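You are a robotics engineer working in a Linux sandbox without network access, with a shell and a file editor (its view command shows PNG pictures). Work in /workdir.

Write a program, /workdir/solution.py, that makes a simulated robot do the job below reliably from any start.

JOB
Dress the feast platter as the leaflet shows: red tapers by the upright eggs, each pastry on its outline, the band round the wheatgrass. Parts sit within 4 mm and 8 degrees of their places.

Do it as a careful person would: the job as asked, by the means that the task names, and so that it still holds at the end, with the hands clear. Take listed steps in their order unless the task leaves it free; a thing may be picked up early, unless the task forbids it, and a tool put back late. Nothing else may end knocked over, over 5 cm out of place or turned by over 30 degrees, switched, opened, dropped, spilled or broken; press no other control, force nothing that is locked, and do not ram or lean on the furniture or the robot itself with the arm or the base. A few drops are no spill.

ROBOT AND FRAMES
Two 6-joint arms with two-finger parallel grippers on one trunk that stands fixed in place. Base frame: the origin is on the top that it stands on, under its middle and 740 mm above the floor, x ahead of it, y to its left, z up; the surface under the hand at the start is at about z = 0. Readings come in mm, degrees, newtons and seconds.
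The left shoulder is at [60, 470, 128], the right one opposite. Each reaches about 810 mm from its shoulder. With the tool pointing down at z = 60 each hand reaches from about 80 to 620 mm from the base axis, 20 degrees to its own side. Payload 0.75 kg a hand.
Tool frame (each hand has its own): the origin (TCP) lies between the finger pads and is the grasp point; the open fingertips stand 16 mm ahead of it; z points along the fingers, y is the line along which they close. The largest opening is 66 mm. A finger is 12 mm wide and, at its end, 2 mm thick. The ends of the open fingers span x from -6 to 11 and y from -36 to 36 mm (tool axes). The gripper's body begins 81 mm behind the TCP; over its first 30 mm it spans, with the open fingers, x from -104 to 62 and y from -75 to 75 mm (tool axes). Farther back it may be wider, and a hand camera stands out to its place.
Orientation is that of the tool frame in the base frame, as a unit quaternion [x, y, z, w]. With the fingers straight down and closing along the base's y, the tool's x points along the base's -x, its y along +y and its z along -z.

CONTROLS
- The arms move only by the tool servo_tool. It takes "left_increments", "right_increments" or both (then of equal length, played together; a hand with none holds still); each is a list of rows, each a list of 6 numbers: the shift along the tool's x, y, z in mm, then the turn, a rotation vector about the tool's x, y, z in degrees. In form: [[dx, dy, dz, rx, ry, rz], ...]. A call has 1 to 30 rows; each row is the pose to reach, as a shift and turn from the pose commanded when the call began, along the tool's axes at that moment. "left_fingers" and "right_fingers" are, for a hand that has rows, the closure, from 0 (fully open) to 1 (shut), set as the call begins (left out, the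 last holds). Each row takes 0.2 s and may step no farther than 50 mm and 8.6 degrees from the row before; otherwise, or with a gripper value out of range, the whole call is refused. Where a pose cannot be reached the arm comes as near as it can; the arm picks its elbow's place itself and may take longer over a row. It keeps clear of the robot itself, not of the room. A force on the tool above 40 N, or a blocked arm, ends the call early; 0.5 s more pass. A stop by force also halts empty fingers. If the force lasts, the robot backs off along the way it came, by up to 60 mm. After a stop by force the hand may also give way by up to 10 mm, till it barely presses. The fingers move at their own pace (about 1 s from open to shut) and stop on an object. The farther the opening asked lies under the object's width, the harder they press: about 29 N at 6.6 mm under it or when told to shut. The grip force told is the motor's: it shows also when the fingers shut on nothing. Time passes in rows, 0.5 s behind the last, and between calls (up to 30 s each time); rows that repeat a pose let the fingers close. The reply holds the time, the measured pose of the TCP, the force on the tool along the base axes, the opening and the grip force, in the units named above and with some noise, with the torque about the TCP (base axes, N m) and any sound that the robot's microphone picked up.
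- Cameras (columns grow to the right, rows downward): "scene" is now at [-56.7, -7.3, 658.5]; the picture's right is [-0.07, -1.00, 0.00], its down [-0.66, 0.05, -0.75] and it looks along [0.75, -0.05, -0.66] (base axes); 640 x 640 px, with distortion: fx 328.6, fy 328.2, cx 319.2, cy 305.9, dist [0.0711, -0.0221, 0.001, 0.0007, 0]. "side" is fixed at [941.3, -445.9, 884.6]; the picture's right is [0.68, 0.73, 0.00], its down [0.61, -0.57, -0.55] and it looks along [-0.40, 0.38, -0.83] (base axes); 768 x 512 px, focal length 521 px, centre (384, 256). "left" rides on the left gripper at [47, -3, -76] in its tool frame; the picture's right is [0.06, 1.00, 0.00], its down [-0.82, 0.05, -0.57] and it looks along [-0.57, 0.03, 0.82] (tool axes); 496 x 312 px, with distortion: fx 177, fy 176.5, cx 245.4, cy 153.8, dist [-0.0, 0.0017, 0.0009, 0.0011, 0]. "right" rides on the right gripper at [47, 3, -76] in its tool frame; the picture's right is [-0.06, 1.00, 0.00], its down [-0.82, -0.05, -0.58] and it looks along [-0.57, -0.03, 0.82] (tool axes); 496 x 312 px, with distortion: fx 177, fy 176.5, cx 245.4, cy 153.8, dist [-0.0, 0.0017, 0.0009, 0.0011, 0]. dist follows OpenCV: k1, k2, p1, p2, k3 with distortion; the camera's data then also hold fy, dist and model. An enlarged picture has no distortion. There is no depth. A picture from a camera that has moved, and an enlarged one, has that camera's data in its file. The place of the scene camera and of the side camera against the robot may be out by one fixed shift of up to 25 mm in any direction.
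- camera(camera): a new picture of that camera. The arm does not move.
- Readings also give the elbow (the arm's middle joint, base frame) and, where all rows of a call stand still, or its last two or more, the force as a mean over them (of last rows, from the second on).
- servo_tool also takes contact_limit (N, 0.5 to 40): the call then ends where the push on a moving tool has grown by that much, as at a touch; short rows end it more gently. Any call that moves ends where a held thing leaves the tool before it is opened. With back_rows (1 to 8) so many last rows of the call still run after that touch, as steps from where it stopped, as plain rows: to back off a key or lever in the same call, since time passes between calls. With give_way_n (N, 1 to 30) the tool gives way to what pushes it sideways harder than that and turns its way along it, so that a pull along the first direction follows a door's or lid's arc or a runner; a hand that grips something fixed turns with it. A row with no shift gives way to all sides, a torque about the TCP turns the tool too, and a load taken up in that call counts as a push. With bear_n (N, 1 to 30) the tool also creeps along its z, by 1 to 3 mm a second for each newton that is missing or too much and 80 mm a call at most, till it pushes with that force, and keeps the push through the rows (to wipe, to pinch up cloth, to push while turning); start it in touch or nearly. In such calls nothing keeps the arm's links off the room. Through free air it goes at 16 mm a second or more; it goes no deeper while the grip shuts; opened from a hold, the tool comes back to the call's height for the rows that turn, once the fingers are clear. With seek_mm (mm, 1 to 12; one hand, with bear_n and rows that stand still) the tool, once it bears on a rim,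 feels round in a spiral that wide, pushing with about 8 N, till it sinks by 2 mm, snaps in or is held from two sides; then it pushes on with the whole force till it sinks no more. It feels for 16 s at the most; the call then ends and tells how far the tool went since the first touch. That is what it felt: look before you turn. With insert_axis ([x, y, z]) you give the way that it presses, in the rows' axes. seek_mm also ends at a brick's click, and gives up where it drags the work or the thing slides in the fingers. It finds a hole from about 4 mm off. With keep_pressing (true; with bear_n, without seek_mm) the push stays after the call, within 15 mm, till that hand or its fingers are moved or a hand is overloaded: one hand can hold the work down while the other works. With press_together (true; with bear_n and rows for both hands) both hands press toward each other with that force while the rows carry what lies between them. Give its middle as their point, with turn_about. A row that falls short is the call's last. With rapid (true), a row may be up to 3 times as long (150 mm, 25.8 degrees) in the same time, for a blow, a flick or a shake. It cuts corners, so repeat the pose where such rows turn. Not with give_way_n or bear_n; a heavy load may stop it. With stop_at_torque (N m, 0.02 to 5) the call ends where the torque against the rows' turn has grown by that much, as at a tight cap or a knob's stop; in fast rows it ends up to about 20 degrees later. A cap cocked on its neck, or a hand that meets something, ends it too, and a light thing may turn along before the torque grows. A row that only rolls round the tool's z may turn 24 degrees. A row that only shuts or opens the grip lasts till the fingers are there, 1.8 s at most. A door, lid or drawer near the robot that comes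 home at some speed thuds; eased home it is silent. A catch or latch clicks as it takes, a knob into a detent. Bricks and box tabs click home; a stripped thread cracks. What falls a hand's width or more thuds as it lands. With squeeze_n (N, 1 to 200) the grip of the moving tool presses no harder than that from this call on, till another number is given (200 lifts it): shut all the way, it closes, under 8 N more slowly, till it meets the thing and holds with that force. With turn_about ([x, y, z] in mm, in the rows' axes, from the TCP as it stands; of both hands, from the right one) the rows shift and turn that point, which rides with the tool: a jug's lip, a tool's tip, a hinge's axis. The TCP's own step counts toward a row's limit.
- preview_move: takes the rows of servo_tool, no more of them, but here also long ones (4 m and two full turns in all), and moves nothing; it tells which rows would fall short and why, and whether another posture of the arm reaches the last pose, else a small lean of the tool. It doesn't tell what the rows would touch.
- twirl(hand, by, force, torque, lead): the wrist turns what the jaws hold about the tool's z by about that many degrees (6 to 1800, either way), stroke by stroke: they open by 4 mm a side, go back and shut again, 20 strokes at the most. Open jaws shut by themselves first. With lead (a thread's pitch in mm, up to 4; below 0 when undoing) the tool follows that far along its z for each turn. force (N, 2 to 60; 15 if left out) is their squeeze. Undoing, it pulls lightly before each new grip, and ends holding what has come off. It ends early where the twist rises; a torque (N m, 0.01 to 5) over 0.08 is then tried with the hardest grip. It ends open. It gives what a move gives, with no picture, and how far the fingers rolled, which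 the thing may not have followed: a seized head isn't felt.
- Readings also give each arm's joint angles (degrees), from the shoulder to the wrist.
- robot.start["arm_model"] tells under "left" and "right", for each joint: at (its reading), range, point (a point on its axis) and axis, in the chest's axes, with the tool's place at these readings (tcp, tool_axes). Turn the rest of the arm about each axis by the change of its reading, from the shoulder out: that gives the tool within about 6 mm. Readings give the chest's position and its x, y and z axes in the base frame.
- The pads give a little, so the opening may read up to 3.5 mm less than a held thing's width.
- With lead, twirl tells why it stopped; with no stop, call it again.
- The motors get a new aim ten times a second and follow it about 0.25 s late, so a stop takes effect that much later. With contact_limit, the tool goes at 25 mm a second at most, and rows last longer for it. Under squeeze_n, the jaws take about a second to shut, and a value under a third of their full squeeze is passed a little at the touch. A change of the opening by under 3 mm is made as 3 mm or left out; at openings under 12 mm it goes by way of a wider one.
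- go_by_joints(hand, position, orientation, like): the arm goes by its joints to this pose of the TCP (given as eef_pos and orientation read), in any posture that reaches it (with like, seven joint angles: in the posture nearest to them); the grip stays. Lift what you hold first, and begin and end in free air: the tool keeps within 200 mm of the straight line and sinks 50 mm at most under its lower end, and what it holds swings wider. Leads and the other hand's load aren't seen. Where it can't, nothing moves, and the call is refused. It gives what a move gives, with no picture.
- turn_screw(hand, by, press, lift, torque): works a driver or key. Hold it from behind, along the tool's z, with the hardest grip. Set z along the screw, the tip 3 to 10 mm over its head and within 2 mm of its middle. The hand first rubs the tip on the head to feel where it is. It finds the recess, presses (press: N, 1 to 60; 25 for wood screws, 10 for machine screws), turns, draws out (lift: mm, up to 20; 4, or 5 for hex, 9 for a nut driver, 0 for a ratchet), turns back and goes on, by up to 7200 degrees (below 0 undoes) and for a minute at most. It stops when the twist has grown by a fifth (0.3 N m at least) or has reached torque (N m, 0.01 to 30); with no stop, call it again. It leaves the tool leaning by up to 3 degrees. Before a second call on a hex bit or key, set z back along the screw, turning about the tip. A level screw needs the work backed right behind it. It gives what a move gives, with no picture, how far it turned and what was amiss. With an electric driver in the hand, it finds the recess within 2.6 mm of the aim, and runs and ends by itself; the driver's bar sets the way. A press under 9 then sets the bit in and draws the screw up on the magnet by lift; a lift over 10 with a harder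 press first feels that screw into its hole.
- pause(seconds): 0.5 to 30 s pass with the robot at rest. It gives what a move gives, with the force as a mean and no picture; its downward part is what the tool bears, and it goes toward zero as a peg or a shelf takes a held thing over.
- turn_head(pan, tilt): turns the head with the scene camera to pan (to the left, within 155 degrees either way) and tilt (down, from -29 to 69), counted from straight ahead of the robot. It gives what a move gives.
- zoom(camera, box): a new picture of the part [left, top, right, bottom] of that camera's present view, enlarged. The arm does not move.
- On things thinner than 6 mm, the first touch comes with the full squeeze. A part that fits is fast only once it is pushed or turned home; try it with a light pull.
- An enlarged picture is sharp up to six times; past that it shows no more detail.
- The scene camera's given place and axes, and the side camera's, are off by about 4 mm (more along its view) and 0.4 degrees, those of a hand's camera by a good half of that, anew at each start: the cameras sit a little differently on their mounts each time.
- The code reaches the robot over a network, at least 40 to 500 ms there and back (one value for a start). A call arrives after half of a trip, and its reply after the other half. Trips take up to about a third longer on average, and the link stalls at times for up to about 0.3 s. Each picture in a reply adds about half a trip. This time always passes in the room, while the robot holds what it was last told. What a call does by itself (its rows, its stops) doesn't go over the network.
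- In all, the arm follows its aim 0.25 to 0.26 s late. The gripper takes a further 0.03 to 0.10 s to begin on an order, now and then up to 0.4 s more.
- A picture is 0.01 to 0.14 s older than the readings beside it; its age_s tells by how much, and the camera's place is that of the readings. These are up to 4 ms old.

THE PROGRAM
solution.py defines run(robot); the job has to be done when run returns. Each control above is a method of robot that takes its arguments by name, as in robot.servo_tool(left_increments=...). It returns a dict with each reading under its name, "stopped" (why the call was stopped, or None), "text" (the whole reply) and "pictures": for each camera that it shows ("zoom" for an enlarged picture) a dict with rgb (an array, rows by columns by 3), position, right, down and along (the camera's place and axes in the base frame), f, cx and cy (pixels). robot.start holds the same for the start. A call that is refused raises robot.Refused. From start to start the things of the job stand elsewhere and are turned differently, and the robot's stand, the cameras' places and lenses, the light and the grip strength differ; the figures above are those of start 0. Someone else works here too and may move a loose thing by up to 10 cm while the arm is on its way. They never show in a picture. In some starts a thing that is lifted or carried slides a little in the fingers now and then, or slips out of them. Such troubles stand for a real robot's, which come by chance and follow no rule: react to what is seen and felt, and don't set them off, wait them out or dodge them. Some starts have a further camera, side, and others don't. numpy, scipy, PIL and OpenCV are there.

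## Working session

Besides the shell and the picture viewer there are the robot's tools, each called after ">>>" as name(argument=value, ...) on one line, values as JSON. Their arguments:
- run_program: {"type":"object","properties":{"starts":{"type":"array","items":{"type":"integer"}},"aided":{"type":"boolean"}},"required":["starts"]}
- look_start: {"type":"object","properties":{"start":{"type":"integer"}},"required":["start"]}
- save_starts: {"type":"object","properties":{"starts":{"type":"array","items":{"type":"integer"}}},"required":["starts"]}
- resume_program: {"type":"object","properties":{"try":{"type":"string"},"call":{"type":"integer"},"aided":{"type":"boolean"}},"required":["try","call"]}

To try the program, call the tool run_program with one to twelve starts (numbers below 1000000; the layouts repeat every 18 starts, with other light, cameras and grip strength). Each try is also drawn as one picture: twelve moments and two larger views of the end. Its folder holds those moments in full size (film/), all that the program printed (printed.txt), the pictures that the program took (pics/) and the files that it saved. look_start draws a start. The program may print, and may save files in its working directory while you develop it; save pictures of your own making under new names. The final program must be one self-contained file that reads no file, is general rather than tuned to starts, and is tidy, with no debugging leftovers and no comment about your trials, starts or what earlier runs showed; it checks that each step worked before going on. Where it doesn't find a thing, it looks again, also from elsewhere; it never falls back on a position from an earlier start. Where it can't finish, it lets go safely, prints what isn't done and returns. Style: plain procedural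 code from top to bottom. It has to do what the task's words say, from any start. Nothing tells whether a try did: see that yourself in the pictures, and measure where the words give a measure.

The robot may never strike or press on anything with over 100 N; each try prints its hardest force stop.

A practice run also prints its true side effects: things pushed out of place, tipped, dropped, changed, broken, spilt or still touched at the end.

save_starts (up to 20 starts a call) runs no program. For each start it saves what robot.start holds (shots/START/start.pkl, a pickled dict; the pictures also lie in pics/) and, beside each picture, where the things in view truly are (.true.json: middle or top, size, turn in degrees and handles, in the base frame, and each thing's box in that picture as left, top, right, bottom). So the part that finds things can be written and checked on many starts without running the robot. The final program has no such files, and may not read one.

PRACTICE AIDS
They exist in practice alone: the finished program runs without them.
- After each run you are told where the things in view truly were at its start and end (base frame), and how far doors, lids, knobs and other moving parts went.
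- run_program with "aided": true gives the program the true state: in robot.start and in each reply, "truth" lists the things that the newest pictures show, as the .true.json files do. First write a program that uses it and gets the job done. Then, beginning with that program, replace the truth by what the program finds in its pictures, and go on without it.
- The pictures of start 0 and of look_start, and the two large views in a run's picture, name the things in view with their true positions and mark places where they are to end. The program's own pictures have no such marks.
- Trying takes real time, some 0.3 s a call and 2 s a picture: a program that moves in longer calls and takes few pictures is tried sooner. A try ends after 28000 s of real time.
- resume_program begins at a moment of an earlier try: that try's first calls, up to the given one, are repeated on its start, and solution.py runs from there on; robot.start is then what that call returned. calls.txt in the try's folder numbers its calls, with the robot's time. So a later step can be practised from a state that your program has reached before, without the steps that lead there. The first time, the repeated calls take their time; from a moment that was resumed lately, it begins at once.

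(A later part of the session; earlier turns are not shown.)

```bash
cd /workdir && cat src/p7_act.py
```

```text
# ---------------------------------------------------------------- taking and putting down

def holding(hand):
    return ARM[hand]["gap"] > 0.45 * KINDS[ARM[hand]["held"]["kind"]]["width"]


def glide(robot, goals, pace=10, free=True):
    """Move one or both hands in a straight line."""
    stopped = drive(robot, {hand: line(hand, tool(hand), goal, pace) for hand, goal in goals.items()}, free)
    if stopped:
        raise Trouble(f"a move was stopped: {stopped}")


def planned(hand, thing, slots):
    """The next move with the thing: towards one of the slots or, with none given, to a free spot."""
    kind = thing["kind"]
    goals = [WORLD["platter"] @ slot for slot in slots] or free_spots(hand, kind, obstacles(thing))
    move = plan_move(hand, thing, tumbles(kind, goals) if kind in FALLEN else goals) or plan_pinch(hand, thing)
    if move is None:
        raise Trouble(f"no way was found to move the {kind}")
    return move


def check_held(robot, hand, measure=True):
    """Whether the thing is held as it was; trouble where it is gone."""
    if not holding(hand):
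        raise Trouble(f"the {ARM[hand]['held']['kind']} is not in the hand")
    return not has_slid(robot, hand, measure)


def descend(robot, hand, pose, rise):
    """Bring the empty hand down to the pose from that far above it."""
    for height, tolerance in ((max(22, rise - 55), 1.5), (0, 1.0)):
        glide(robot, {hand: shift(z=height) @ pose})
        if norm(settle(robot, hand, shift(z=height) @ pose, PAD, tolerance, 1.3 * tolerance)) > 4.5:
            raise Trouble(f"the {hand} hand did not get to its place")


def pinch(robot, hand, thing, move):
    """Turn a pastry by a squeeze and draw it back from the table's edge; the next look tells where it is then."""
    descend(robot, hand, move["take"], 35)
    forget(thing)
    fingers(robot, {hand: 0}, 3, rows=10)
    back = line(hand, tool(hand), shift(x=-12) @ move["take"], 4)
    if all(room_at(hand, q, move["opening"], obstacles()) > 1 for q in back):
        drive(robot, {hand: back}, free=False)
    fingers(robot, {hand: move["opening"]}, rows=7)
    glide(robot, {hand: within_reach(hand, shift(z=35) @ tool(hand))}, free=False)
    anchor(robot, hand)


def take(robot, hand, thing, move):
    """Grip the thing from above it and lift it."""
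    kind, way = thing["kind"], HANDLING[thing["kind"]]
    descend(robot, hand, move["take"], way["rise"])
    fingers(robot, {hand: 0}, way["squeeze"], rows=8)
    off_centre = apply(inv(tool(hand)) @ move["take"], PAD)[1]
    thing["in_hand"], ARM[hand]["held"] = shift(y=-off_centre) @ inv(tool(hand)) @ thing["pose"], thing
    if not holding(hand):
        raise Trouble(f"the fingers missed the {kind}")
    glide(robot, {hand: shift(z=way["rise"]) @ move["take"]}, 8)
    check_held(robot, hand)


def lower(robot, hand, goal, height, expected):
    """Bring the held thing to a height over the goal; returns whether it got there unmoved in the fingers."""
    thing = ARM[hand]["held"]
    sideways, tries = (1.3, 6) if height > 5 else (2.0, 3)
    target = shift(z=height) @ twin(thing["kind"], goal, thing["pose"]) @ inv(thing["in_hand"])
    change = to_row(inv(shift(z=height) @ expected) @ target)
    if norm(change[:3]) > 9 or norm(change[3:]) > 9 or joint_margin(hand, joints_for(hand, target)) < -4:
        return False
    glide(robot, {hand: target}, 7)
    off = settle(robot, hand, target, thing["in_hand"][:3, 3], 0.6 * sideways, 1.6, tries)
    return check_held(robot, hand, False) and norm(off[:2]) < sideways and -3 < off[2] < (4.5 if height < 5 else 3)


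def put(robot, hand, slots):
    """Put the held thing in one of the slots, or on a free spot from where it can be taken better."""
    thing = ARM[hand]["held"]
    way = HANDLING[thing["kind"]]
    for _ in range(4):
        move, before = planned(hand, thing, slots), WORLD["platter"]
        travel(robot, hand, shift(z=way["rise"]) @ move["put"])
        find_platter(robot)
        goal = WORLD["platter"] @ inv(before) @ move["goal"] if on_platter(move["goal"]) else move["goal"]
        check_held(robot, hand)
        if all(lower(robot, hand, goal, height, move["put"]) for height in way["stops"]):
            break
    else:
        raise Trouble(f"the {thing['kind']} could not be lined up")
    fingers(robot, {hand: max(move["release"], ARM[hand]["gap"] + 6)})
    thing["pose"], ARM[hand]["held"] = resting(thing["kind"], thing["pose"]), None
    if thing["kind"] in FALLEN:
        forget(thing)
        glide(robot, {hand: within_reach(hand, tool(hand) @ shift(z=-35))}, 5)
    glide(robot, {hand: within_reach(hand, shift(z=way["rise"]) @ tool(hand))})


# ---------------------------------------------------------------- turning the platter

RIM_OPENING, RIM_BACK = 16, shift(z=-28)
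RIM_WAYS = list(itertools.product(range(0, 360, 8), (28, 14, 0), (-90, 90)))
RIM_GRIPS = np.array([turn("z", angle) @ shift(165.3, 0, 8) @ turn("y", lean) @ grip((0, 0, 0), yaw)
                      for angle, lean, yaw in RIM_WAYS])


def rim_holds(hand, poses):
    """Where this hand can pinch the rim and follow it through the platter's poses: cost, bearing and grip."""
    things = [thing for thing in scenery() if thing["kind"] != "platter"]
    scenes = [np.vstack([placed_balls(thing["kind"], pose @ inv(poses[0]) @ thing["pose"] if on_platter(thing["pose"])
                                      else thing["pose"]) for thing in things]) for pose in poses]
    q = joints_for(hand, poses[:, None] @ RIM_GRIPS)
    margin = np.minimum(joint_margin(hand, q), joint_margin(hand, joints_for(hand, poses[:, None] @ RIM_GRIPS @ RIM_BACK)))
    holds = []
    for k in np.nonzero((margin.min(0) > 1) & (np.abs(np.diff(q, axis=0)).max((0, 2)) < 40))[0]:
        room, height = np.min([hand_room(pose @ RIM_GRIPS[k], RIM_OPENING, balls) for pose, balls in zip(poses, scenes)], 0)
        if room > 4 and height > 2 and min(arm_room(hand, *step) for step in zip(q[:, k], scenes)) > 8:
            cost = ramp(room, 12, 4) + ramp(margin[:, k].min(), 10, 0) + (28 - RIM_WAYS[k][1]) / 40
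            holds.append((cost, RIM_WAYS[k][0], RIM_GRIPS[k]))
    return holds


def turned(angle, shares):
    """The platter's poses as it is turned and, where the way is free, eased back towards its own spot."""
    way = WORLD["home"][:3, 3] - WORLD["platter"][:3, 3]
    way *= min(1, 30 / max(norm(way), 1))
    for thing in WORLD["things"]:
        balls = placed_balls(thing["kind"], thing["pose"])
        if not on_platter(thing["pose"]) and np.min(
                norm((balls[:, :3] - WORLD["platter"][:3, 3] - way)[:, :2], axis=1) - balls[:, 3]) < 172:
            way *= 0
    return frame(np.outer(shares, way)) @ WORLD["platter"] @ turn("z", angle * shares)


def plan_stroke(angle):
    """The first of as few equal strokes as will turn the platter by the angle, and each hand's grip for it."""
    for count in range(1 + int(abs(angle) // 95), 12):
        poses = turned(angle / count, np.linspace(0, 1, 9))
        pairs = [(left[0] + right[0] + ramp((right[1] - left[1]) % 360, 140, 95), left[2], right[2])
                 for left, right in itertools.product(*[rim_holds(hand, poses) for hand in HANDS])
                 if 95 < (right[1] - left[1]) % 360 < 220]
        if pairs:
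            return angle / count, dict(zip(HANDS, min(pairs, key=lambda pair: pair[0])[1:]))
    raise Trouble("the platter's rim cannot be held")


def stroke(robot, angle, grips):
    """Pinch the rim with both hands, turn the platter about its middle and let go."""
    before = WORLD["platter"]
    for hand in HANDS if angle > 0 else HANDS[::-1]:
        travel(robot, hand, before @ grips[hand] @ RIM_BACK, RIM_OPENING)
    find_platter(robot)
    start = WORLD["platter"]
    if norm(to_row(inv(before) @ start)) > 4:
        return 0.0
    glide(robot, {hand: start @ grips[hand] for hand in HANDS}, 7)
    if max(norm(settle(robot, hand, start @ grips[hand], PAD, 1.2, 1.5)) for hand in HANDS) > 5:
        raise Trouble("a hand did not get to the platter's rim")
    fingers(robot, dict.fromkeys(HANDS, 0), 15)
    if not all(3 < ARM[hand]["gap"] < 11 for hand in HANDS):
        raise Trouble("a hand missed the platter's rim")
    shares = np.linspace(0, 1, 5 + int(abs(angle) / 3))[1:]
    poses = turned(angle, shares - 0.12 * np.sin(2 * np.pi * shares))
    stopped = drive(robot, {hand: list(joints_for(hand, poses @ grips[hand])) for hand in HANDS}, free=False)
    now, then = (np.array([apply(hold(hand), PAD) for hand in HANDS]) for hold in (tool, grips.get))
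    pose = turn("z", heading(now[1] - now[0]) - heading(then[1] - then[0]))
    move_platter(shift(*(now.mean(0) - apply(pose, then.mean(0)))[:2], FLOOR) @ pose)
    fingers(robot, dict.fromkeys(HANDS, RIM_OPENING))
    glide(robot, {hand: tool(hand) @ RIM_BACK for hand in HANDS}, free=not stopped)
    for hand in HANDS if stopped else ():
        anchor(robot, hand)
    find_platter(robot)
    gained = wrap(heading(WORLD["platter"][:3, 0]) - heading(start[:3, 0]))
    if stopped and gained / angle < 0.3:
        raise Trouble(f"turning the platter was stopped: {stopped}")
    return gained


def turn_platter(robot, angle):
    for _ in range(7):
        if abs(angle) < 6:
            return
        angle -= stroke(robot, *plan_stroke(angle))
    raise Trouble("the platter did not turn")


# ---------------------------------------------------------------- the job

EASY = 2.6


def slot_costs(hand, slots, angle):
    """How awkward each slot would be with the platter turned by the angle."""
    now = WORLD["platter"]
    move_platter(now @ turn("z", angle))
    balls = obstacles(*[thing for thing in WORLD["things"] if on_platter(thing["pose"]) and not in_place(thing)])
    costs = np.array([ease(hand, kind, WORLD["platter"] @ slot, balls) for kind, slot in slots])
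    move_platter(now)
    return costs


def best_turn(hand, slots):
    """The turn that brings the most slots within easy reach for the fewest strokes."""
    def merit(angle):
        costs = slot_costs(hand, slots, angle)
        handy = costs[costs < EASY]
        return np.sum(EASY + 2 - handy) / (1 + abs(angle) / 120) - min(costs.min(), 99) / 100
    return max((angle for angle in range(-170, 181, 10) if abs(angle) > 15), key=merit)


def clear_platter(robot, thing):
    """Take a thing that lies astray on the platter to its place or off the platter, turning it within reach."""
    kind, hand = thing["kind"], KINDS[thing["kind"]]["hand"]
    lying = [(kind, inv(WORLD["platter"]) @ thing["pose"])]
    if not bring_round(robot, hand, lying, 3):
        slots = open_slots([kind] if kind in next_step() else [])
        transfer(robot, hand, thing, [slot for (_, slot), cost in zip(slots, slot_costs(hand, slots, 0)) if cost < EASY])


def bring_round(robot, hand, slots, allowance=0):
    """Turn the platter if none of the slots is handy and one can be made so; returns whether it was turned."""
    now = slot_costs(hand, slots, 0).min()
    angle = best_turn(hand, slots) if now > EASY + allowance else 0
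    if angle and slot_costs(hand, slots, angle).min() < now - 0.5:
        turn_platter(robot, angle)
        return True
    return False


def transfer(robot, hand, thing, slots):
    """Look at the thing from close by and, unless it proves to be in place, make the next move with it."""
    above = shift(z=HANDLING[thing["kind"]]["rise"])
    move = planned(hand, thing, slots)
    travel(robot, hand, above @ move["take"], move["opening"])
    inspect(robot, hand, thing)
    if in_place(thing):
        return
    move, thing["seated"] = planned(hand, thing, slots), False
    travel(robot, hand, above @ move["take"], move["opening"])
    if "put" in move:
        take(robot, hand, thing, move)
        put(robot, hand, slots)
    else:
        pinch(robot, hand, thing, move)


def choices_of(kinds):
    """The things that could fill an open slot, each with either hand, easiest first."""
    things = [thing for thing in WORLD["things"] if sort_of(thing["kind"]) in kinds and not in_place(thing)]
    choices = [(min(ease(hand, thing["kind"], thing["pose"], obstacles(thing)), 12) + 3 * thing.get("tries", 0)
                + 20 * (hand != KINDS[kinds[0]]["hand"]) + 30 * (thing["pose"][1, 3] * SIDE[hand] > 120)
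                + 4 * (thing["kind"] in FALLEN), hand, thing)
               for thing in things if open_slots([sort_of(thing["kind"])]) for hand in HANDS]
    return [choice[1:] for choice in sorted(choices, key=lambda choice: choice[0])]


def advance(robot, kinds):
    """Put one more thing of these kinds in its place, or turn the platter so that one can be."""
    astray = [thing for thing in WORLD["things"] if on_platter(thing["pose"]) and not in_place(thing)]
    if astray and WORLD["doubt"] < 4:
        clear_platter(robot, astray[0])
        return
    wanted = open_slots(kinds)[0][0]
    if not choices_of(kinds) and WORLD["doubt"] > 1.5:
        WORLD["mirages"] = [mirage for mirage in WORLD["mirages"] if sort_of(mirage[0]) != wanted]
        look_around(robot, wanted)
    choices = choices_of(kinds)
    if not choices:
        raise Trouble(f"the {wanted} was not found")
    hand, thing = choices[0]
    things = [other for its_hand, other in choices if its_hand == hand and other.get("tries", 0) <= thing.get("tries", 0)]
    slots = [] if thing["kind"] in FALLEN else open_slots({other["kind"] for other in things})
    if slots:
        if bring_round(robot, hand, slots):
            return
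        costs = slot_costs(hand, slots, 0)
        kind = slots[np.argmin(costs)][0]
        thing = next(other for other in things if other["kind"] == kind)
        slots = [slot for (its, slot), cost in zip(slots, costs) if its == kind and cost <= max(EASY, costs.min())]
    thing["tries"] = thing.get("tries", 0) + 1
    if thing["tries"] > 3:
        distrust(thing)
    transfer(robot, hand, thing, slots)
    thing["tries"] = 0


def park(robot):
    for hand in HANDS:
        if norm(tool(hand)[:3, 3] - PARK[hand][:3, 3]) > 40:
            travel(robot, hand, PARK[hand])


def attempt(robot, action, *arguments):
    """Do something that may fail; returns whether it worked."""
    try:
        action(robot, *arguments)
        return True
    except (Trouble, robot.Refused) as trouble:
        print(f"Trouble: {trouble}")
        return False


def drop_low(robot, hand):
    """Let the held thing go from as low as it can be brought just here."""
    thing = ARM[hand]["held"]
    load, balls, pose = placed_balls(thing["kind"], thing["in_hand"]), obstacles(), tool(hand)
    while room_at(hand, joints_for(hand, shift(z=-2) @ pose), ARM[hand]["gap"], balls, load) > 1 and pose[2, 3] > 0:
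        pose = shift(z=-2) @ pose
    glide(robot, {hand: pose})


def withdraw(robot, hand):
    """Open the hand and take it away, straight up where no clear way is found."""
    if norm(tool(hand)[:3, 3] - PARK[hand][:3, 3]) > 40:
        fingers(robot, {hand: min(66, ARM[hand]["gap"] + 10)})
        if not travel(robot, hand, PARK[hand], must=False):
            glide(robot, {hand: lifted(hand, tool(hand), 230)})
            travel(robot, hand, PARK[hand])
    anchor(robot, hand)


def let_go(robot):
    """After trouble: set down what is held, open the hands and take them away."""
    for hand in HANDS:
        if ARM[hand]["held"] is not None:
            fingers(robot, {hand: 0})
            if holding(hand):
                attempt(robot, put, hand, [])
        if ARM[hand]["held"] is not None:
            if holding(hand):
                attempt(robot, drop_low, hand)
            forget(ARM[hand]["held"])
            ARM[hand]["held"] = None
        attempt(robot, withdraw, hand)


def prepare(robot):
    park(robot)
    for hand in HANDS:
        anchor(robot, hand)
    if "home" not in WORLD:
        level_world(robot)
        WORLD["home"] = WORLD["platter"]
    find_furniture(robot)
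    for hand in HANDS:
        survey(robot, True)
        calibrate(robot, hand)


def off_home():
    return wrap(heading(WORLD["home"][:3, 0]) - heading(WORLD["platter"][:3, 0]))


def work(robot):
    """Look how things stand and do what comes next."""
    park(robot)
    survey(robot, WORLD["doubt"] >= 1)
    WORLD["step"] = next_step()
    if WORLD["step"]:
        advance(robot, WORLD["step"])
    elif abs(off_home()) > 6:
        turn_platter(robot, off_home())
    else:
        WORLD["finished"] = True


def run(robot):
    take_stock(robot)
    if not any(attempt(robot, prepare) for _ in range(3)):
        let_go(robot)
        print("Not done: nothing was put on the platter.")
        return
    fewest = len(open_slots(LOOSE))
    for _ in range(90):
        worked = attempt(robot, work)
        if not worked:
            let_go(robot)
        WORLD["doubt"] = 0 if len(open_slots(LOOSE)) < fewest else WORLD["doubt"] + (0.3 if worked else 1)
        fewest = min(fewest, len(open_slots(LOOSE)))
        if WORLD["finished"] or (WORLD["doubt"] > PATIENCE and not WORLD["step"]):
            break
        if WORLD["doubt"] > PATIENCE:
            WORLD.update(abandoned=WORLD["abandoned"] + [WORLD["step"]], doubt=0)
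    attempt(robot, park)
    undone = [f"one {kind} is not in its place" for kind, _ in open_slots(LOOSE)]
    undone += ["the platter is not turned back"] * int(abs(off_home()) > 10)
    print("Not done: " + "; ".join(undone) + "." if undone else "The platter is dressed.")
```

```bash
cd /workdir && cat src/p3a_models.py src/p3b_fit.py
```

```text
# ---------------------------------------------------------------- what the things look like

def saturation(colours):
    return (colours[..., 0] - colours[..., 2]) / (colours[..., 0] + 12)


def hue(colours):
    """Nought on red and grey, one on yellow."""
    return (colours[..., 1] - colours[..., 2]) / np.maximum(colours[..., 0] - colours[..., 2], 0.14 * colours[..., 0] + 8)


def ramp(values, low, high):
    return np.clip((values - low) / (high - low), 0, 1)


def redness(colours):
    return ramp((colours[..., 0] - 2.6 * colours[..., 1] + 1.6 * colours[..., 2]) / (colours[..., 0] + 20), 0.05, 0.4)


def not_red(colours):
    return 1 - redness(colours)


def yellowness(colours):
    return ramp(saturation(colours), 0.48, 0.72) * ramp(hue(colours), 0.5, 0.62) * ramp(hue(colours), 1.15, 0.95)


def greenness(colours):
    return ramp((colours[..., 1] - np.maximum(colours[..., 0], colours[..., 2])) / (colours[..., 1] + 8), -0.05, 0.15)


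def leafiness(colours):
    """High on grass, half as high on the soil under it."""
    return 0.6 * greenness(colours) + 0.6 * ramp(colours[..., 2], 110, 35)


def whiteness(colours):
    return 1.5 * ramp(np.abs(saturation(colours)), 0.45, 0.08) * ramp(colours[..., 0], 40, 80)


def bakedness(colours):
    return ramp(saturation(colours), 0.42, 0.66) * ramp(hue(colours), 0.1, 0.22) * ramp(hue(colours), 0.72, 0.62)


def glaze(colours):
    return ramp(colours[..., 0] - colours[..., 2], 50, 140) * ramp(hue(colours), 0.66, 0.56) * ramp(hue(colours), 0.2, 0.3)


def paleness(colours):
    return ramp(saturation(colours), 0.68, 0.42) * ramp(colours[..., 0], 40, 80)


def creaminess(colours):
    return 8 * np.clip(hue(colours), 0.45, 0.8) * (colours[..., 0] > colours[..., 1])


def doughiness(colours):
    return ramp(hue(colours), 0.38, 0.58)


def darkness(colours):
    return -2.5 * np.log(np.maximum(colours[..., 2], 0) + 10)


def lightness(colours):
    return -darkness(colours)


def copper(colours):
    return ramp(saturation(colours), 0.42, 0.62)


def lathe(profile, count=32):
    return np.vstack([circle(radius, height, count) for radius, height in profile])


def box(xs, ys, zs):
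    return np.array(list(itertools.product(xs, ys, zs)), float)


def balls(centres, radius):
    return np.c_[centres, np.full(len(centres), float(radius))]


def part(points, tint, count=None, depth=2.5, normals=None, facing=(0, 0, 1)):
    """A convex body, or with normals a flat mark, whose tint is stronger inside its outline than outside."""
    return dict(points=points, tint=tint, count=count or len(points), depth=depth, normals=normals, facing=facing)


def model(parts, cover, solid=None, skin=(), **facts):
    """Parts are what is seen of a thing, cover is the balls that others keep clear of, solid what hides others.

    Skin lists points inside the thing with the tint that shows there.
    """
    solid = [parts[0]["points"]] if solid is None else solid
    body = np.vstack(solid)
    ways = np.vstack([unit(lathe([(1, -1), (1, 0), (1, 1)], 12)), [[0, 0, -1], [0, 0, 1]]])
    return dict(parts=parts, balls=np.vstack(cover), body=body, middle=(body.min(0) + body.max(0)) / 2,
                radius=norm(np.ptp(body, axis=0)) / 2, hulls=[np.c_[ways, -(ways @ p.T).max(1)] for p in solid],
                skin=skin, **facts)


def herringbone():
    points, normals = [], []
    for row, slope, count in ((-6, 1, 8), (0, -1, 8), (6, 1, 6)):
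        along, across = unit(np.array([[5, 4 * slope, 0], [-4 * slope, 5, 0]]))
        for y, run, side in itertools.product(np.arange(count) * 4 - 2 * count + 2, (-1.7, 1.7), (-1, 1)):
            points.append([row + 0.6, y, 21.4 - 0.03 * row] + run * along + 0.7 * side * across)
            normals.append(side * across)
    return part(np.array(points), darkness, depth=0.65, normals=np.array(normals))


def layers(attitude):
    """The edges of a pakhlava's dark layers, on the sides that this attitude turns up."""
    edges, parts = list(itertools.product(range(-15, 16, 6), enumerate((3.6, 6.5, 9, 11.6, 13.9, 16.6, 19.2)))), []
    normals = np.array([attitude[:3, 2] * (k % 2 * 2 - 1) for _, (k, _) in edges])
    for middle, facing in zip(*edge_points(PRISM[:4], 38)):
        points = [middle + np.cross([0, 0, run], facing) + [0, 0, z] for run, (_, z) in edges]
        if apply(attitude, facing)[2] > 0:
            parts.append(part(apply(attitude, points), darkness, None, 1.1, normals, apply(attitude, facing)))
    return parts


def fallen_model(sort, attitude, parts, skin, width, tumbles):
    """A pastry that rests on another side than its base, with the turns about x after which it falls upright."""
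    body = apply(attitude, KINDS[sort]["body"])
    origin = np.r_[(body.min(0) + body.max(0))[:2] / 2, body[:, 2].min()]
    return model([dict(piece, points=piece["points"] - origin) for piece in parts],
                 [placed_balls(sort, frame(-origin) @ attitude)], [body - origin],
                 [(points - origin, tint) for points, tint in skin], sort=sort, hand="left", width=width, tumbles=tumbles)


def tipped_pakhlava(attitude):
    layered = apply(attitude, np.vstack([PRISM[:4] + [0, 0, 3.6], PRISM[4:]]))
    parts = [part(layered, bakedness, 32), part(apply(attitude, PRISM), creaminess, 32), *layers(attitude)]
    return fallen_model("pakhlava", attitude, parts, [], 20.5, [-47])


def upturned_shekerbura(attitude):
    base = apply(attitude, HALF_DISC * 0.95)
    parts = [part(base, creaminess, 48), part(base, lightness, 48)]
    return fallen_model("shekerbura", attitude, parts, [(base * 0.6, doughiness)], 36, [-116, 116])


def placed_balls(kind, pose):
    return np.c_[apply(pose, KINDS[kind]["balls"][:, :3]), KINDS[kind]["balls"][:, 3]]


def taper_model(tint):
    stick = lathe([(5.8, 0), (5.8, 80.2), (3.1, 87.5)], 16)
    return model([part(stick, tint, 48), part(stick[16:], tint, 24)],
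                 [balls(box([0], [0], range(4, 90, 6)), 6.7)],
                 skin=[(box([0], [0], range(22, 80, 5)), tint)], count=3, hand="right", width=12)


LATITUDES = np.radians(np.linspace(-90, 90, 21))
EGG = lathe(zip(20.3 * np.cos(LATITUDES) * (1 - 0.06 * np.sin(LATITUDES)),
                np.maximum(26.3 + 27.6 * np.sin(LATITUDES), 0)), 24)
POT, GRASS = lathe([(23.5, 0), (28.5, 33), (28.5, 35.5)]), lathe([(23.2, 36), (22.5, 89)], 24)
DIAMOND = edge_points(np.array([[33.0, 0, 0], [0, 20, 0], [-33, 0, 0], [0, -20, 0]]), 4.5)[0]
PRISM = np.vstack([[[33, 0, z], [0, 20, z], [-33, 0, z], [0, -20, z]] for z in (0.0, 20.5)])
HALF_DISC = np.array([[35.7 * np.cos(a) - 15, 34.7 * np.sin(a), 0] for a in LATITUDES])
DOME = apply(turn("y", 1.8), np.vstack([HALF_DISC * scale + [x, 0, z]
                                        for scale, x, z in ((1, 0, 12.2), (0.82, -0.8, 17.7), (0.58, -1, 21.2))]))
CRUST = edge_points(HALF_DISC[::2] * 0.92, 4.5)[0]
SHEET = np.array([[x, y, z] for x, z in ((0, 0), (-144, 263), (-149, 261)) for y in (-210, 210)], float)
STAND = edge_points(np.array([[0.0, -210, 2], [0, 210, 2], [-190, 210, 2], [-190, -210, 2]]), 8)
BOARD_TOP, BOARD_HALF = 10.0, np.array([144.0, 119.0])
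PLATE = lathe([(161, -FLOOR), (167.7, 12)], 72)
KINDS = {
    "pot": model([part(GRASS, leafiness, 48), part(POT[32:], whiteness, 48), part(POT, whiteness, 32)],
                 [balls(lathe([(19.5, 6), (21, 14), (22.5, 22), (23, 30)], 20), 6),
                  balls(lathe([(12, z) for z in (44, 55, 66, 77, 88)], 8), 12.5)],
                 [POT, lathe([(24, 36), (25.5, 98)])],
                 skin=[(lathe([(12, 58), (12, 72)], 8), greenness)], count=1, hand="right", width=57),
    "band": model([part(lathe([(28.25, 0), (28.25, 17)]), redness, 64, 1.7),
                   *[part(circle(24.8, z, 32), not_red, 24, 1.7) for z in (0, 17)]],
                  [balls(lathe([(24.8, 4), (24.8, 14)], 30), 4)],
                  skin=[(lathe([(26.5, 5), (26.5, 13)], 16), redness)], count=1, hand="right", width=56.5),
    "red taper": taper_model(redness),
    "yellow taper": taper_model(yellowness),
    "egg": model([part(EGG, redness, 64)], [[[0, 0, 19, 19.5], [0, 0, 25, 21.2], [0, 0, 32, 19.3], [0, 0, 38, 16]]],
                 skin=[(lathe([(12, 26), (10, 38)], 8), redness)], count=3, hand="right", width=42),
    "pakhlava": model([part(PRISM, bakedness, 48), part(PRISM[4:], glaze, 32),
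                       part(lathe([(5.2, 21.5), (5.7, 24), (2, 27.5)], 12), paleness, 24)],
                      [balls(np.vstack([DIAMOND * 0.88 + [0, 0, z] for z in (5, 12, 18)]), 2.8), [[0, 0, 16, 12]]],
                      skin=[(DIAMOND * 0.55 + [0, 0, 6], bakedness), (circle(1.5, 24.5, 4), paleness)],
                      count=6, hand="left", width=34.2),
    "shekerbura": model([herringbone(), part(DOME, creaminess, 48)],
                        [balls(np.vstack([CRUST + [0, 0, 5], CRUST + [0, 0, 12], CRUST * 0.7 + [0, 0, 18]]), 3.4),
                         balls(box([1], [-12, 0, 12], [10]), 11)], [np.vstack([HALF_DISC, DOME])],
                        skin=[(CRUST * 0.6 + [0, 0, 7], doughiness)], count=3, hand="left", width=36),
    "cup": model([], [balls(lathe([(21.5, 6), (21.5, 16.5)], 22), 4)], [lathe([(25, 0), (25, 20)], 12)]),
    "holder": model([], [balls(circle(8, 7.5, 8), 5)], [lathe([(12, 0), (12, 12)], 12)]),
    "ring": model([], [balls(lathe([(20.5, 8), (20.5, 17.5)], 24), 3)], [lathe([(23.5, 0), (23.5, 20)], 12)]),
    "socket": model([], [balls(lathe([(6.5, 7), (6.5, 13)], 8), 3.5)], [lathe([(9.5, 0), (9.5, 16)], 12)]),
    "collar": model([], [balls(circle(26.5, 4, 24), 3.5)], [lathe([(28.5, 0), (28.5, 6.5)], 12)]),
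    "platter": model([part(PLATE, copper, 120), part(MARK_POINTS[::2], whiteness, None, 2.5, MARK_NORMALS[::2])],
                     [balls(circle(165, 9.5, 190), 3)], [PLATE * [1, 1, 0]]),
    "board": model([part(box(BOARD_HALF[0] * np.array([-1, 1]), [-BOARD_HALF[1], BOARD_HALF[1]], [BOARD_TOP]),
                         creaminess, 160, 3)], [np.zeros((0, 4))]),
    "leaflet": model([part(STAND[0][STAND[0][:, 0] < -15], whiteness, None, 3, STAND[1][STAND[0][:, 0] < -15])],
                     [balls(box([-146 * t], range(-195, 200, 26), [263 * t]), 20) for t in np.linspace(0.03, 0.96, 12)],
                     [SHEET]),
    "tea things": model([], [balls(box([-150, -110, -70], range(215, 400, 40), [35]), 45),
                             balls(box([-150], range(250, 400, 30), [80]), 40),
                             balls(box(range(20, 230, 35), range(215, 400, 35), [5]), 32)],
                        [box([-190, -30], [160, 400], [0, 10])]),
}
FALLEN = {"pakhlava on its left side": tipped_pakhlava(turn("x", 90) @ turn("z", 31.2)),
          "pakhlava on its right side": tipped_pakhlava(turn("x", 90) @ turn("z", -31.2)),
          "upturned shekerbura": upturned_shekerbura(turn("x", 180) @ turn("y", -1.8))}
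KINDS.update(FALLEN)
LOOSE = ("pot", "red taper", "yellow taper", "band", "egg", "pakhlava", "shekerbura")
PASTRIES = ("pakhlava", "shekerbura", *FALLEN)


# ---------------------------------------------------------------- fitting outlines

STEP = np.array([0.2, 0.3, 0.3, 0.2, 0, -0.2, -0.3, -0.3, -0.2])


def outline(view, pose, piece, count):
    """Points round a part's outline in the picture, with their pixels and outward normals."""
    points = apply(pose, piece["points"])
    pixels = project(view, points)
    if piece["normals"] is not None:
        ahead = np.cross(piece["facing"], piece["normals"]) @ pose[:3, :3].T
        return points, pixels, unit((project(view, points + 0.2 * ahead) - pixels)[:, ::-1] * [-1, 1])
    order = cv2.convexHull(pixels.astype(np.float32), returnPoints=False)[:, 0]
    order = np.r_[order, order[0]]
    sides = np.diff(pixels[order], axis=0)
    run = np.r_[0, np.cumsum(norm(sides, axis=1) + 1e-6)]
    along = (np.arange(count) + 0.5) / count * run[-1]
    k = np.searchsorted(run, along) - 1
    share = ((along - run[k]) / (run[k + 1] - run[k]))[:, None]
    rim = points[order[k]] * (1 - share) + points[order[k + 1]] * share
    return rim, project(view, rim), unit(sides[k, ::-1] * [1, -1])


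def middle_of(kind, pose):
    return apply(pose, KINDS[kind]["middle"])


def sort_of(kind):
    """What a thing is, whichever way up it lies."""
    return KINDS[kind].get("sort", kind)


def look_alike(kind, other):
    """Whether the other thing makes this one's outline hard to tell, even from behind it."""
    theirs, mine = KINDS[other]["parts"], KINDS[kind]["parts"]
    return kind in LOOSE and (theirs[0]["tint"] is mine[0]["tint"] if theirs else other in ("socket", "ring"))


def blockers(view, kind, pose, others, alike=True):
    """Faces of the bodies that may hide a thing from the camera, with or without those that look like it."""
    eye, found = view["pose"][:3, 3], list(view["arms"])
    ray = middle_of(kind, pose) - eye
    for other in others:
        its_pose, towards = other["pose"], middle_of(other["kind"], other["pose"]) - eye
        scale = min(1, 0.6 * norm(ray) / norm(towards)) if alike and look_alike(kind, other["kind"]) else 1
        nearest = ray * np.clip(scale * towards @ ray / (ray @ ray), 0, 1)
        if norm(scale * towards - nearest) < KINDS[kind]["radius"] + KINDS[other["kind"]]["radius"]:
            its_pose = frame(eye, scale * np.eye(3)) @ frame(-eye) @ its_pose
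            found += [planes @ inv(its_pose) for planes in KINDS[other["kind"]]["hulls"]]
    return found


def behind(eye, points, bodies):
    """Which points lie behind one of the convex bodies, seen from the eye."""
    covered = np.zeros(len(points), bool)
    for planes in bodies:
        start, end = planes[:, :3] @ eye + planes[:, 3], points @ planes[:, :3].T + planes[:, 3]
        crossing = start / np.where(np.abs(start - end) < 1e-9, 1e-9, start - end)
        enter = np.where(start > 0, np.where(end > 0, 1.0, crossing), 0).max(1)
        covered |= enter < np.where((start <= 0) & (end > 0), crossing, 1).min(1)
    return covered


def hidden(view, points, bodies):
    pixels = project(view, points)
    outside = np.any((pixels < 3) | (pixels > np.array(view["image"].shape[1::-1]) - 3), 1)
    return outside | behind(view["pose"][:3, 3], points, bodies)


def find_edges(view, pose, piece, reach, bodies):
    """Look across a part's outline, within reach mm, for the place where its tint falls off."""
    rim, pixels, normals = outline(view, pose, piece, piece["count"])
    scale, reach = view["f"] / norm(rim.mean(0) - view["pose"][:3, 3]), min(reach, 2 * piece["depth"] ** 1.6)
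    width = max(0.9 / scale, 0.4 + 0.12 * reach)
    offsets = np.arange(-reach - 1.7 * width, reach + 1.8 * width, width / 3) * scale
    lines = pixels[:, None] + normals[:, None] * offsets[:, None]
    colours = sum(sample(view["image"], lines + k * normals[:, None, ::-1] * [1, -1]) for k in (-1.2, 0, 1.2)) / 3
    values = piece["tint"](np.nan_to_num(colours)) + 0 * colours[..., 0]
    steps, contrast = (np.nan_to_num(sliding_window_view(row, 9, 1) @ STEP) for row in (values, colours))
    steps *= ramp(norm(contrast, axis=-1), 4, 14)
    nearness = 1 / (1 + 0.5 * (offsets[4:-4] / (reach * scale)) ** 2)
    found, strength, _ = peak_offset(steps * nearness, offsets[4:-4])
    shown = piece["normals"] is None or unit(view["pose"][:3, 3] - rim) @ pose[:3, :3] @ piece["facing"] > 0.15
    clear = ~hidden(view, rim, bodies) & shown
    return dict(points=apply(inv(pose), rim), pixels=pixels + normals * found[:, None], normals=normals, clear=clear,
                strength=clear * ramp(strength, 0.1, 0.45), scale=np.full(len(rim), scale))


def all_edges(view, pose, parts, reach, bodies):
    edges = [find_edges(view, pose, piece, reach, bodies) for piece in parts]
    return dict({key: np.concatenate([edge[key] for edge in edges]) for key in edges[0]},
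                view={key: view[key] for key in ("camera", "pose", "f", "centre")})


def edge_errors(edges, pose):
    """How far, in mm, the outline at this pose lies from the edges found."""
    return np.sum((project(edges["view"], apply(pose, edges["points"])) - edges["pixels"]) * edges["normals"],
                  1) / edges["scale"]


def agreement(edges, pose):
    """The share of the visible outline that the picture bears out."""
    return np.sum(edges["strength"] * ramp(np.abs(edge_errors(edges, pose)), 1.2, 0.15)) / max(edges["clear"].sum(), 1)


def colouring(view, kind, pose, others):
    """How far the picture shows the thing's colours inside its outline."""
    shares, bodies = [], blockers(view, kind, pose, others, False)
    for points, tint in KINDS[kind]["skin"]:
        points = apply(pose, points)
        points = points[~hidden(view, points, bodies)]
        shares += [np.mean(tint(sample(view["image"], project(view, points))))] if len(points) > 2 else []
    return min(shares, default=1.0)


def height_over_ground(kind, pose):
    points = apply(pose, KINDS[kind]["body"])
    return np.min(points[:, 2] - ground(points))


def belief(kind, guess, doubt, axes=np.eye(3), resting=False):
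    """What is expected of a pose before looking: a function that gives its surprise."""
    def surprise(pose):
        tilt = (pose[:3, :3] @ guess[:3, :3].T)[[2, 0, 1, 1, 2, 0], [1, 2, 0, 2, 0, 1]]
        change = np.r_[(middle_of(kind, pose) - middle_of(kind, guess)) @ axes, 28.65 * (tilt[:3] - tilt[3:]) @ axes]
        return np.r_[change / doubt, [height_over_ground(kind, pose) / 0.4] if resting else []]
    return surprise


def adjust(kind, pose, sightings, surprise, reach, slack=(0.01,)):
    """The pose that best meets the edges of one or more pictures.

    Each picture may be shifted by its slack, and may show the thing a little stouter or thinner.
    """
    drift, centre = np.zeros((len(sightings), 4)), frame(KINDS[kind]["middle"])
    spread = np.c_[slack, slack, slack, np.full(len(slack), 0.4)]
    weight = np.concatenate([edges["strength"] / (0.3 + 1.2 / edges["scale"]) ** 2 for edges in sightings])
    for _ in range(2 * len(sightings)):
        def misfit(change):
            trial, drifts = pose @ centre @ from_row(change[:6]) @ inv(centre), drift + change[6:].reshape(-1, 4)
            errors = [edge_errors(edges, frame(off[:3]) @ trial) + off[3] for edges, off in zip(sightings, drifts)]
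            return np.concatenate(errors + [surprise(trial), (drifts / spread).ravel()])
        error, slope = jacobian(misfit, 6 + drift.size)
        trust = np.r_[weight / (1 + (2.5 * error[:len(weight)] / reach) ** 2) ** 2, np.ones(len(error) - len(weight))]
        change = -np.linalg.solve(slope.T @ (slope * trust[:, None]), slope.T @ (trust * error))
        pose, drift = pose @ centre @ from_row(change[:6]) @ inv(centre), drift + change[6:].reshape(-1, 4)
    return pose


def straightened(view, points, grain, border):
    """The picture round the points at grain mm a pixel; the scene camera's as if it looked straight down."""
    pose = frame(view["pose"][:3, 3]) @ turn("x", 180) if view["camera"] == "scene" else view["pose"]
    small = dict(pose=pose, f=np.median(apply(inv(pose), points)[:, 2]) / grain, centre=np.zeros(2))
    pixels = np.clip(project(small, points), -2 * small["f"], 2 * small["f"])
    small["centre"] = border - pixels.min(0)
    grid = np.stack(np.meshgrid(*[np.arange(int(size) + 2 * border) + 0.5 for size in np.ptp(pixels, axis=0)]), -1)
    blur = 0.4 * grain * view["f"] / norm(points.mean(0) - pose[:3, 3])
    return dict(small, image=sample(cv2.GaussianBlur(view["image"], (0, 0), blur),
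                                    project(view, pose[:3, 3] + 100 * rays(small, grid))))


def candidates(view, parts, poses, span, grain, taken=()):
    """Shift each rough pose about by span mm to where the picture resembles the thing; best first."""
    spots, half = np.array([apply(pose, parts[0]["points"].mean(0)) for pose in poses]), int(span / grain)
    small = straightened(view, np.vstack([apply(pose, piece["points"]) for pose in poses for piece in parts]),
                         grain, half + 12)
    image = small["image"]
    free = np.ones(image.shape[:2], np.float32)
    for other in taken:
        for piece in KINDS[other["kind"]]["parts"]:
            if piece["normals"] is None and piece["tint"] is not not_red:
                cv2.fillConvexPoly(free, np.int32(outline(small, other["pose"], piece, 32)[1]), np.nan)
    windows = [sliding_window_view(np.pad(piece["tint"](np.nan_to_num(image)) * free + 0 * image[..., 0], half,
                                          constant_values=np.nan), (2 * half + 1,) * 2) for piece in parts]
    found = []
    for pose, spot in zip(poses, spots):
        score, count = 0, 0
        for piece, window in zip(parts, windows):
            _, pixels, normals = outline(small, pose, piece, piece["count"] // 2)
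            inner, outer = (np.clip(np.int32(pixels + way * piece["depth"] / grain * normals), 0,
                                    np.array(image.shape[1::-1]) - 1).T for way in (-1, 1))
            steps = np.clip(window[inner[1], inner[0]] - window[outer[1], outer[0]], -0.5, 0.5)
            score, count = score + np.nansum(steps, 0), count + len(pixels)
        for row, column in np.argwhere((score == cv2.dilate(score, np.ones((9, 9)))) & (score > 0.06 * count)):
            there = at_height(small, project(small, spot) + [column - half, row - half], spot[2])
            found.append((score[row, column] / count, frame(there - spot) @ pose))
    return [pose for _, pose in sorted(found, key=lambda item: -item[0])]


def sight(view, kind, guesses, span, expect, others, parts=None):
    """Fit a thing to one picture from the best of some guesses; expect gives the belief that goes with a guess."""
    parts = parts or KINDS[kind]["parts"]
    bodies = blockers(view, kind, guesses[0], others)
    rough = span and candidates(view, parts, guesses, span, min(piece["depth"] for piece in parts) / 1.6)
    best = dict(kind=kind, agreement=0.0, view=view)
    for pose in (rough or guesses[:1])[:3]:
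        surprise = expect(pose)
        for reach in (4, 2.5, 1.5, 1.2):
            edges = all_edges(view, pose, parts, reach, bodies)
            pose = adjust(kind, pose, [edges], surprise, reach)
        if agreement(edges, pose) >= best["agreement"]:
            best.update(pose=pose, agreement=agreement(edges, pose), edges=edges, visible=edges["clear"].mean(),
                        colouring=colouring(view, kind, pose, others))
        if best["agreement"] > 0.8:
            break
    return best
```

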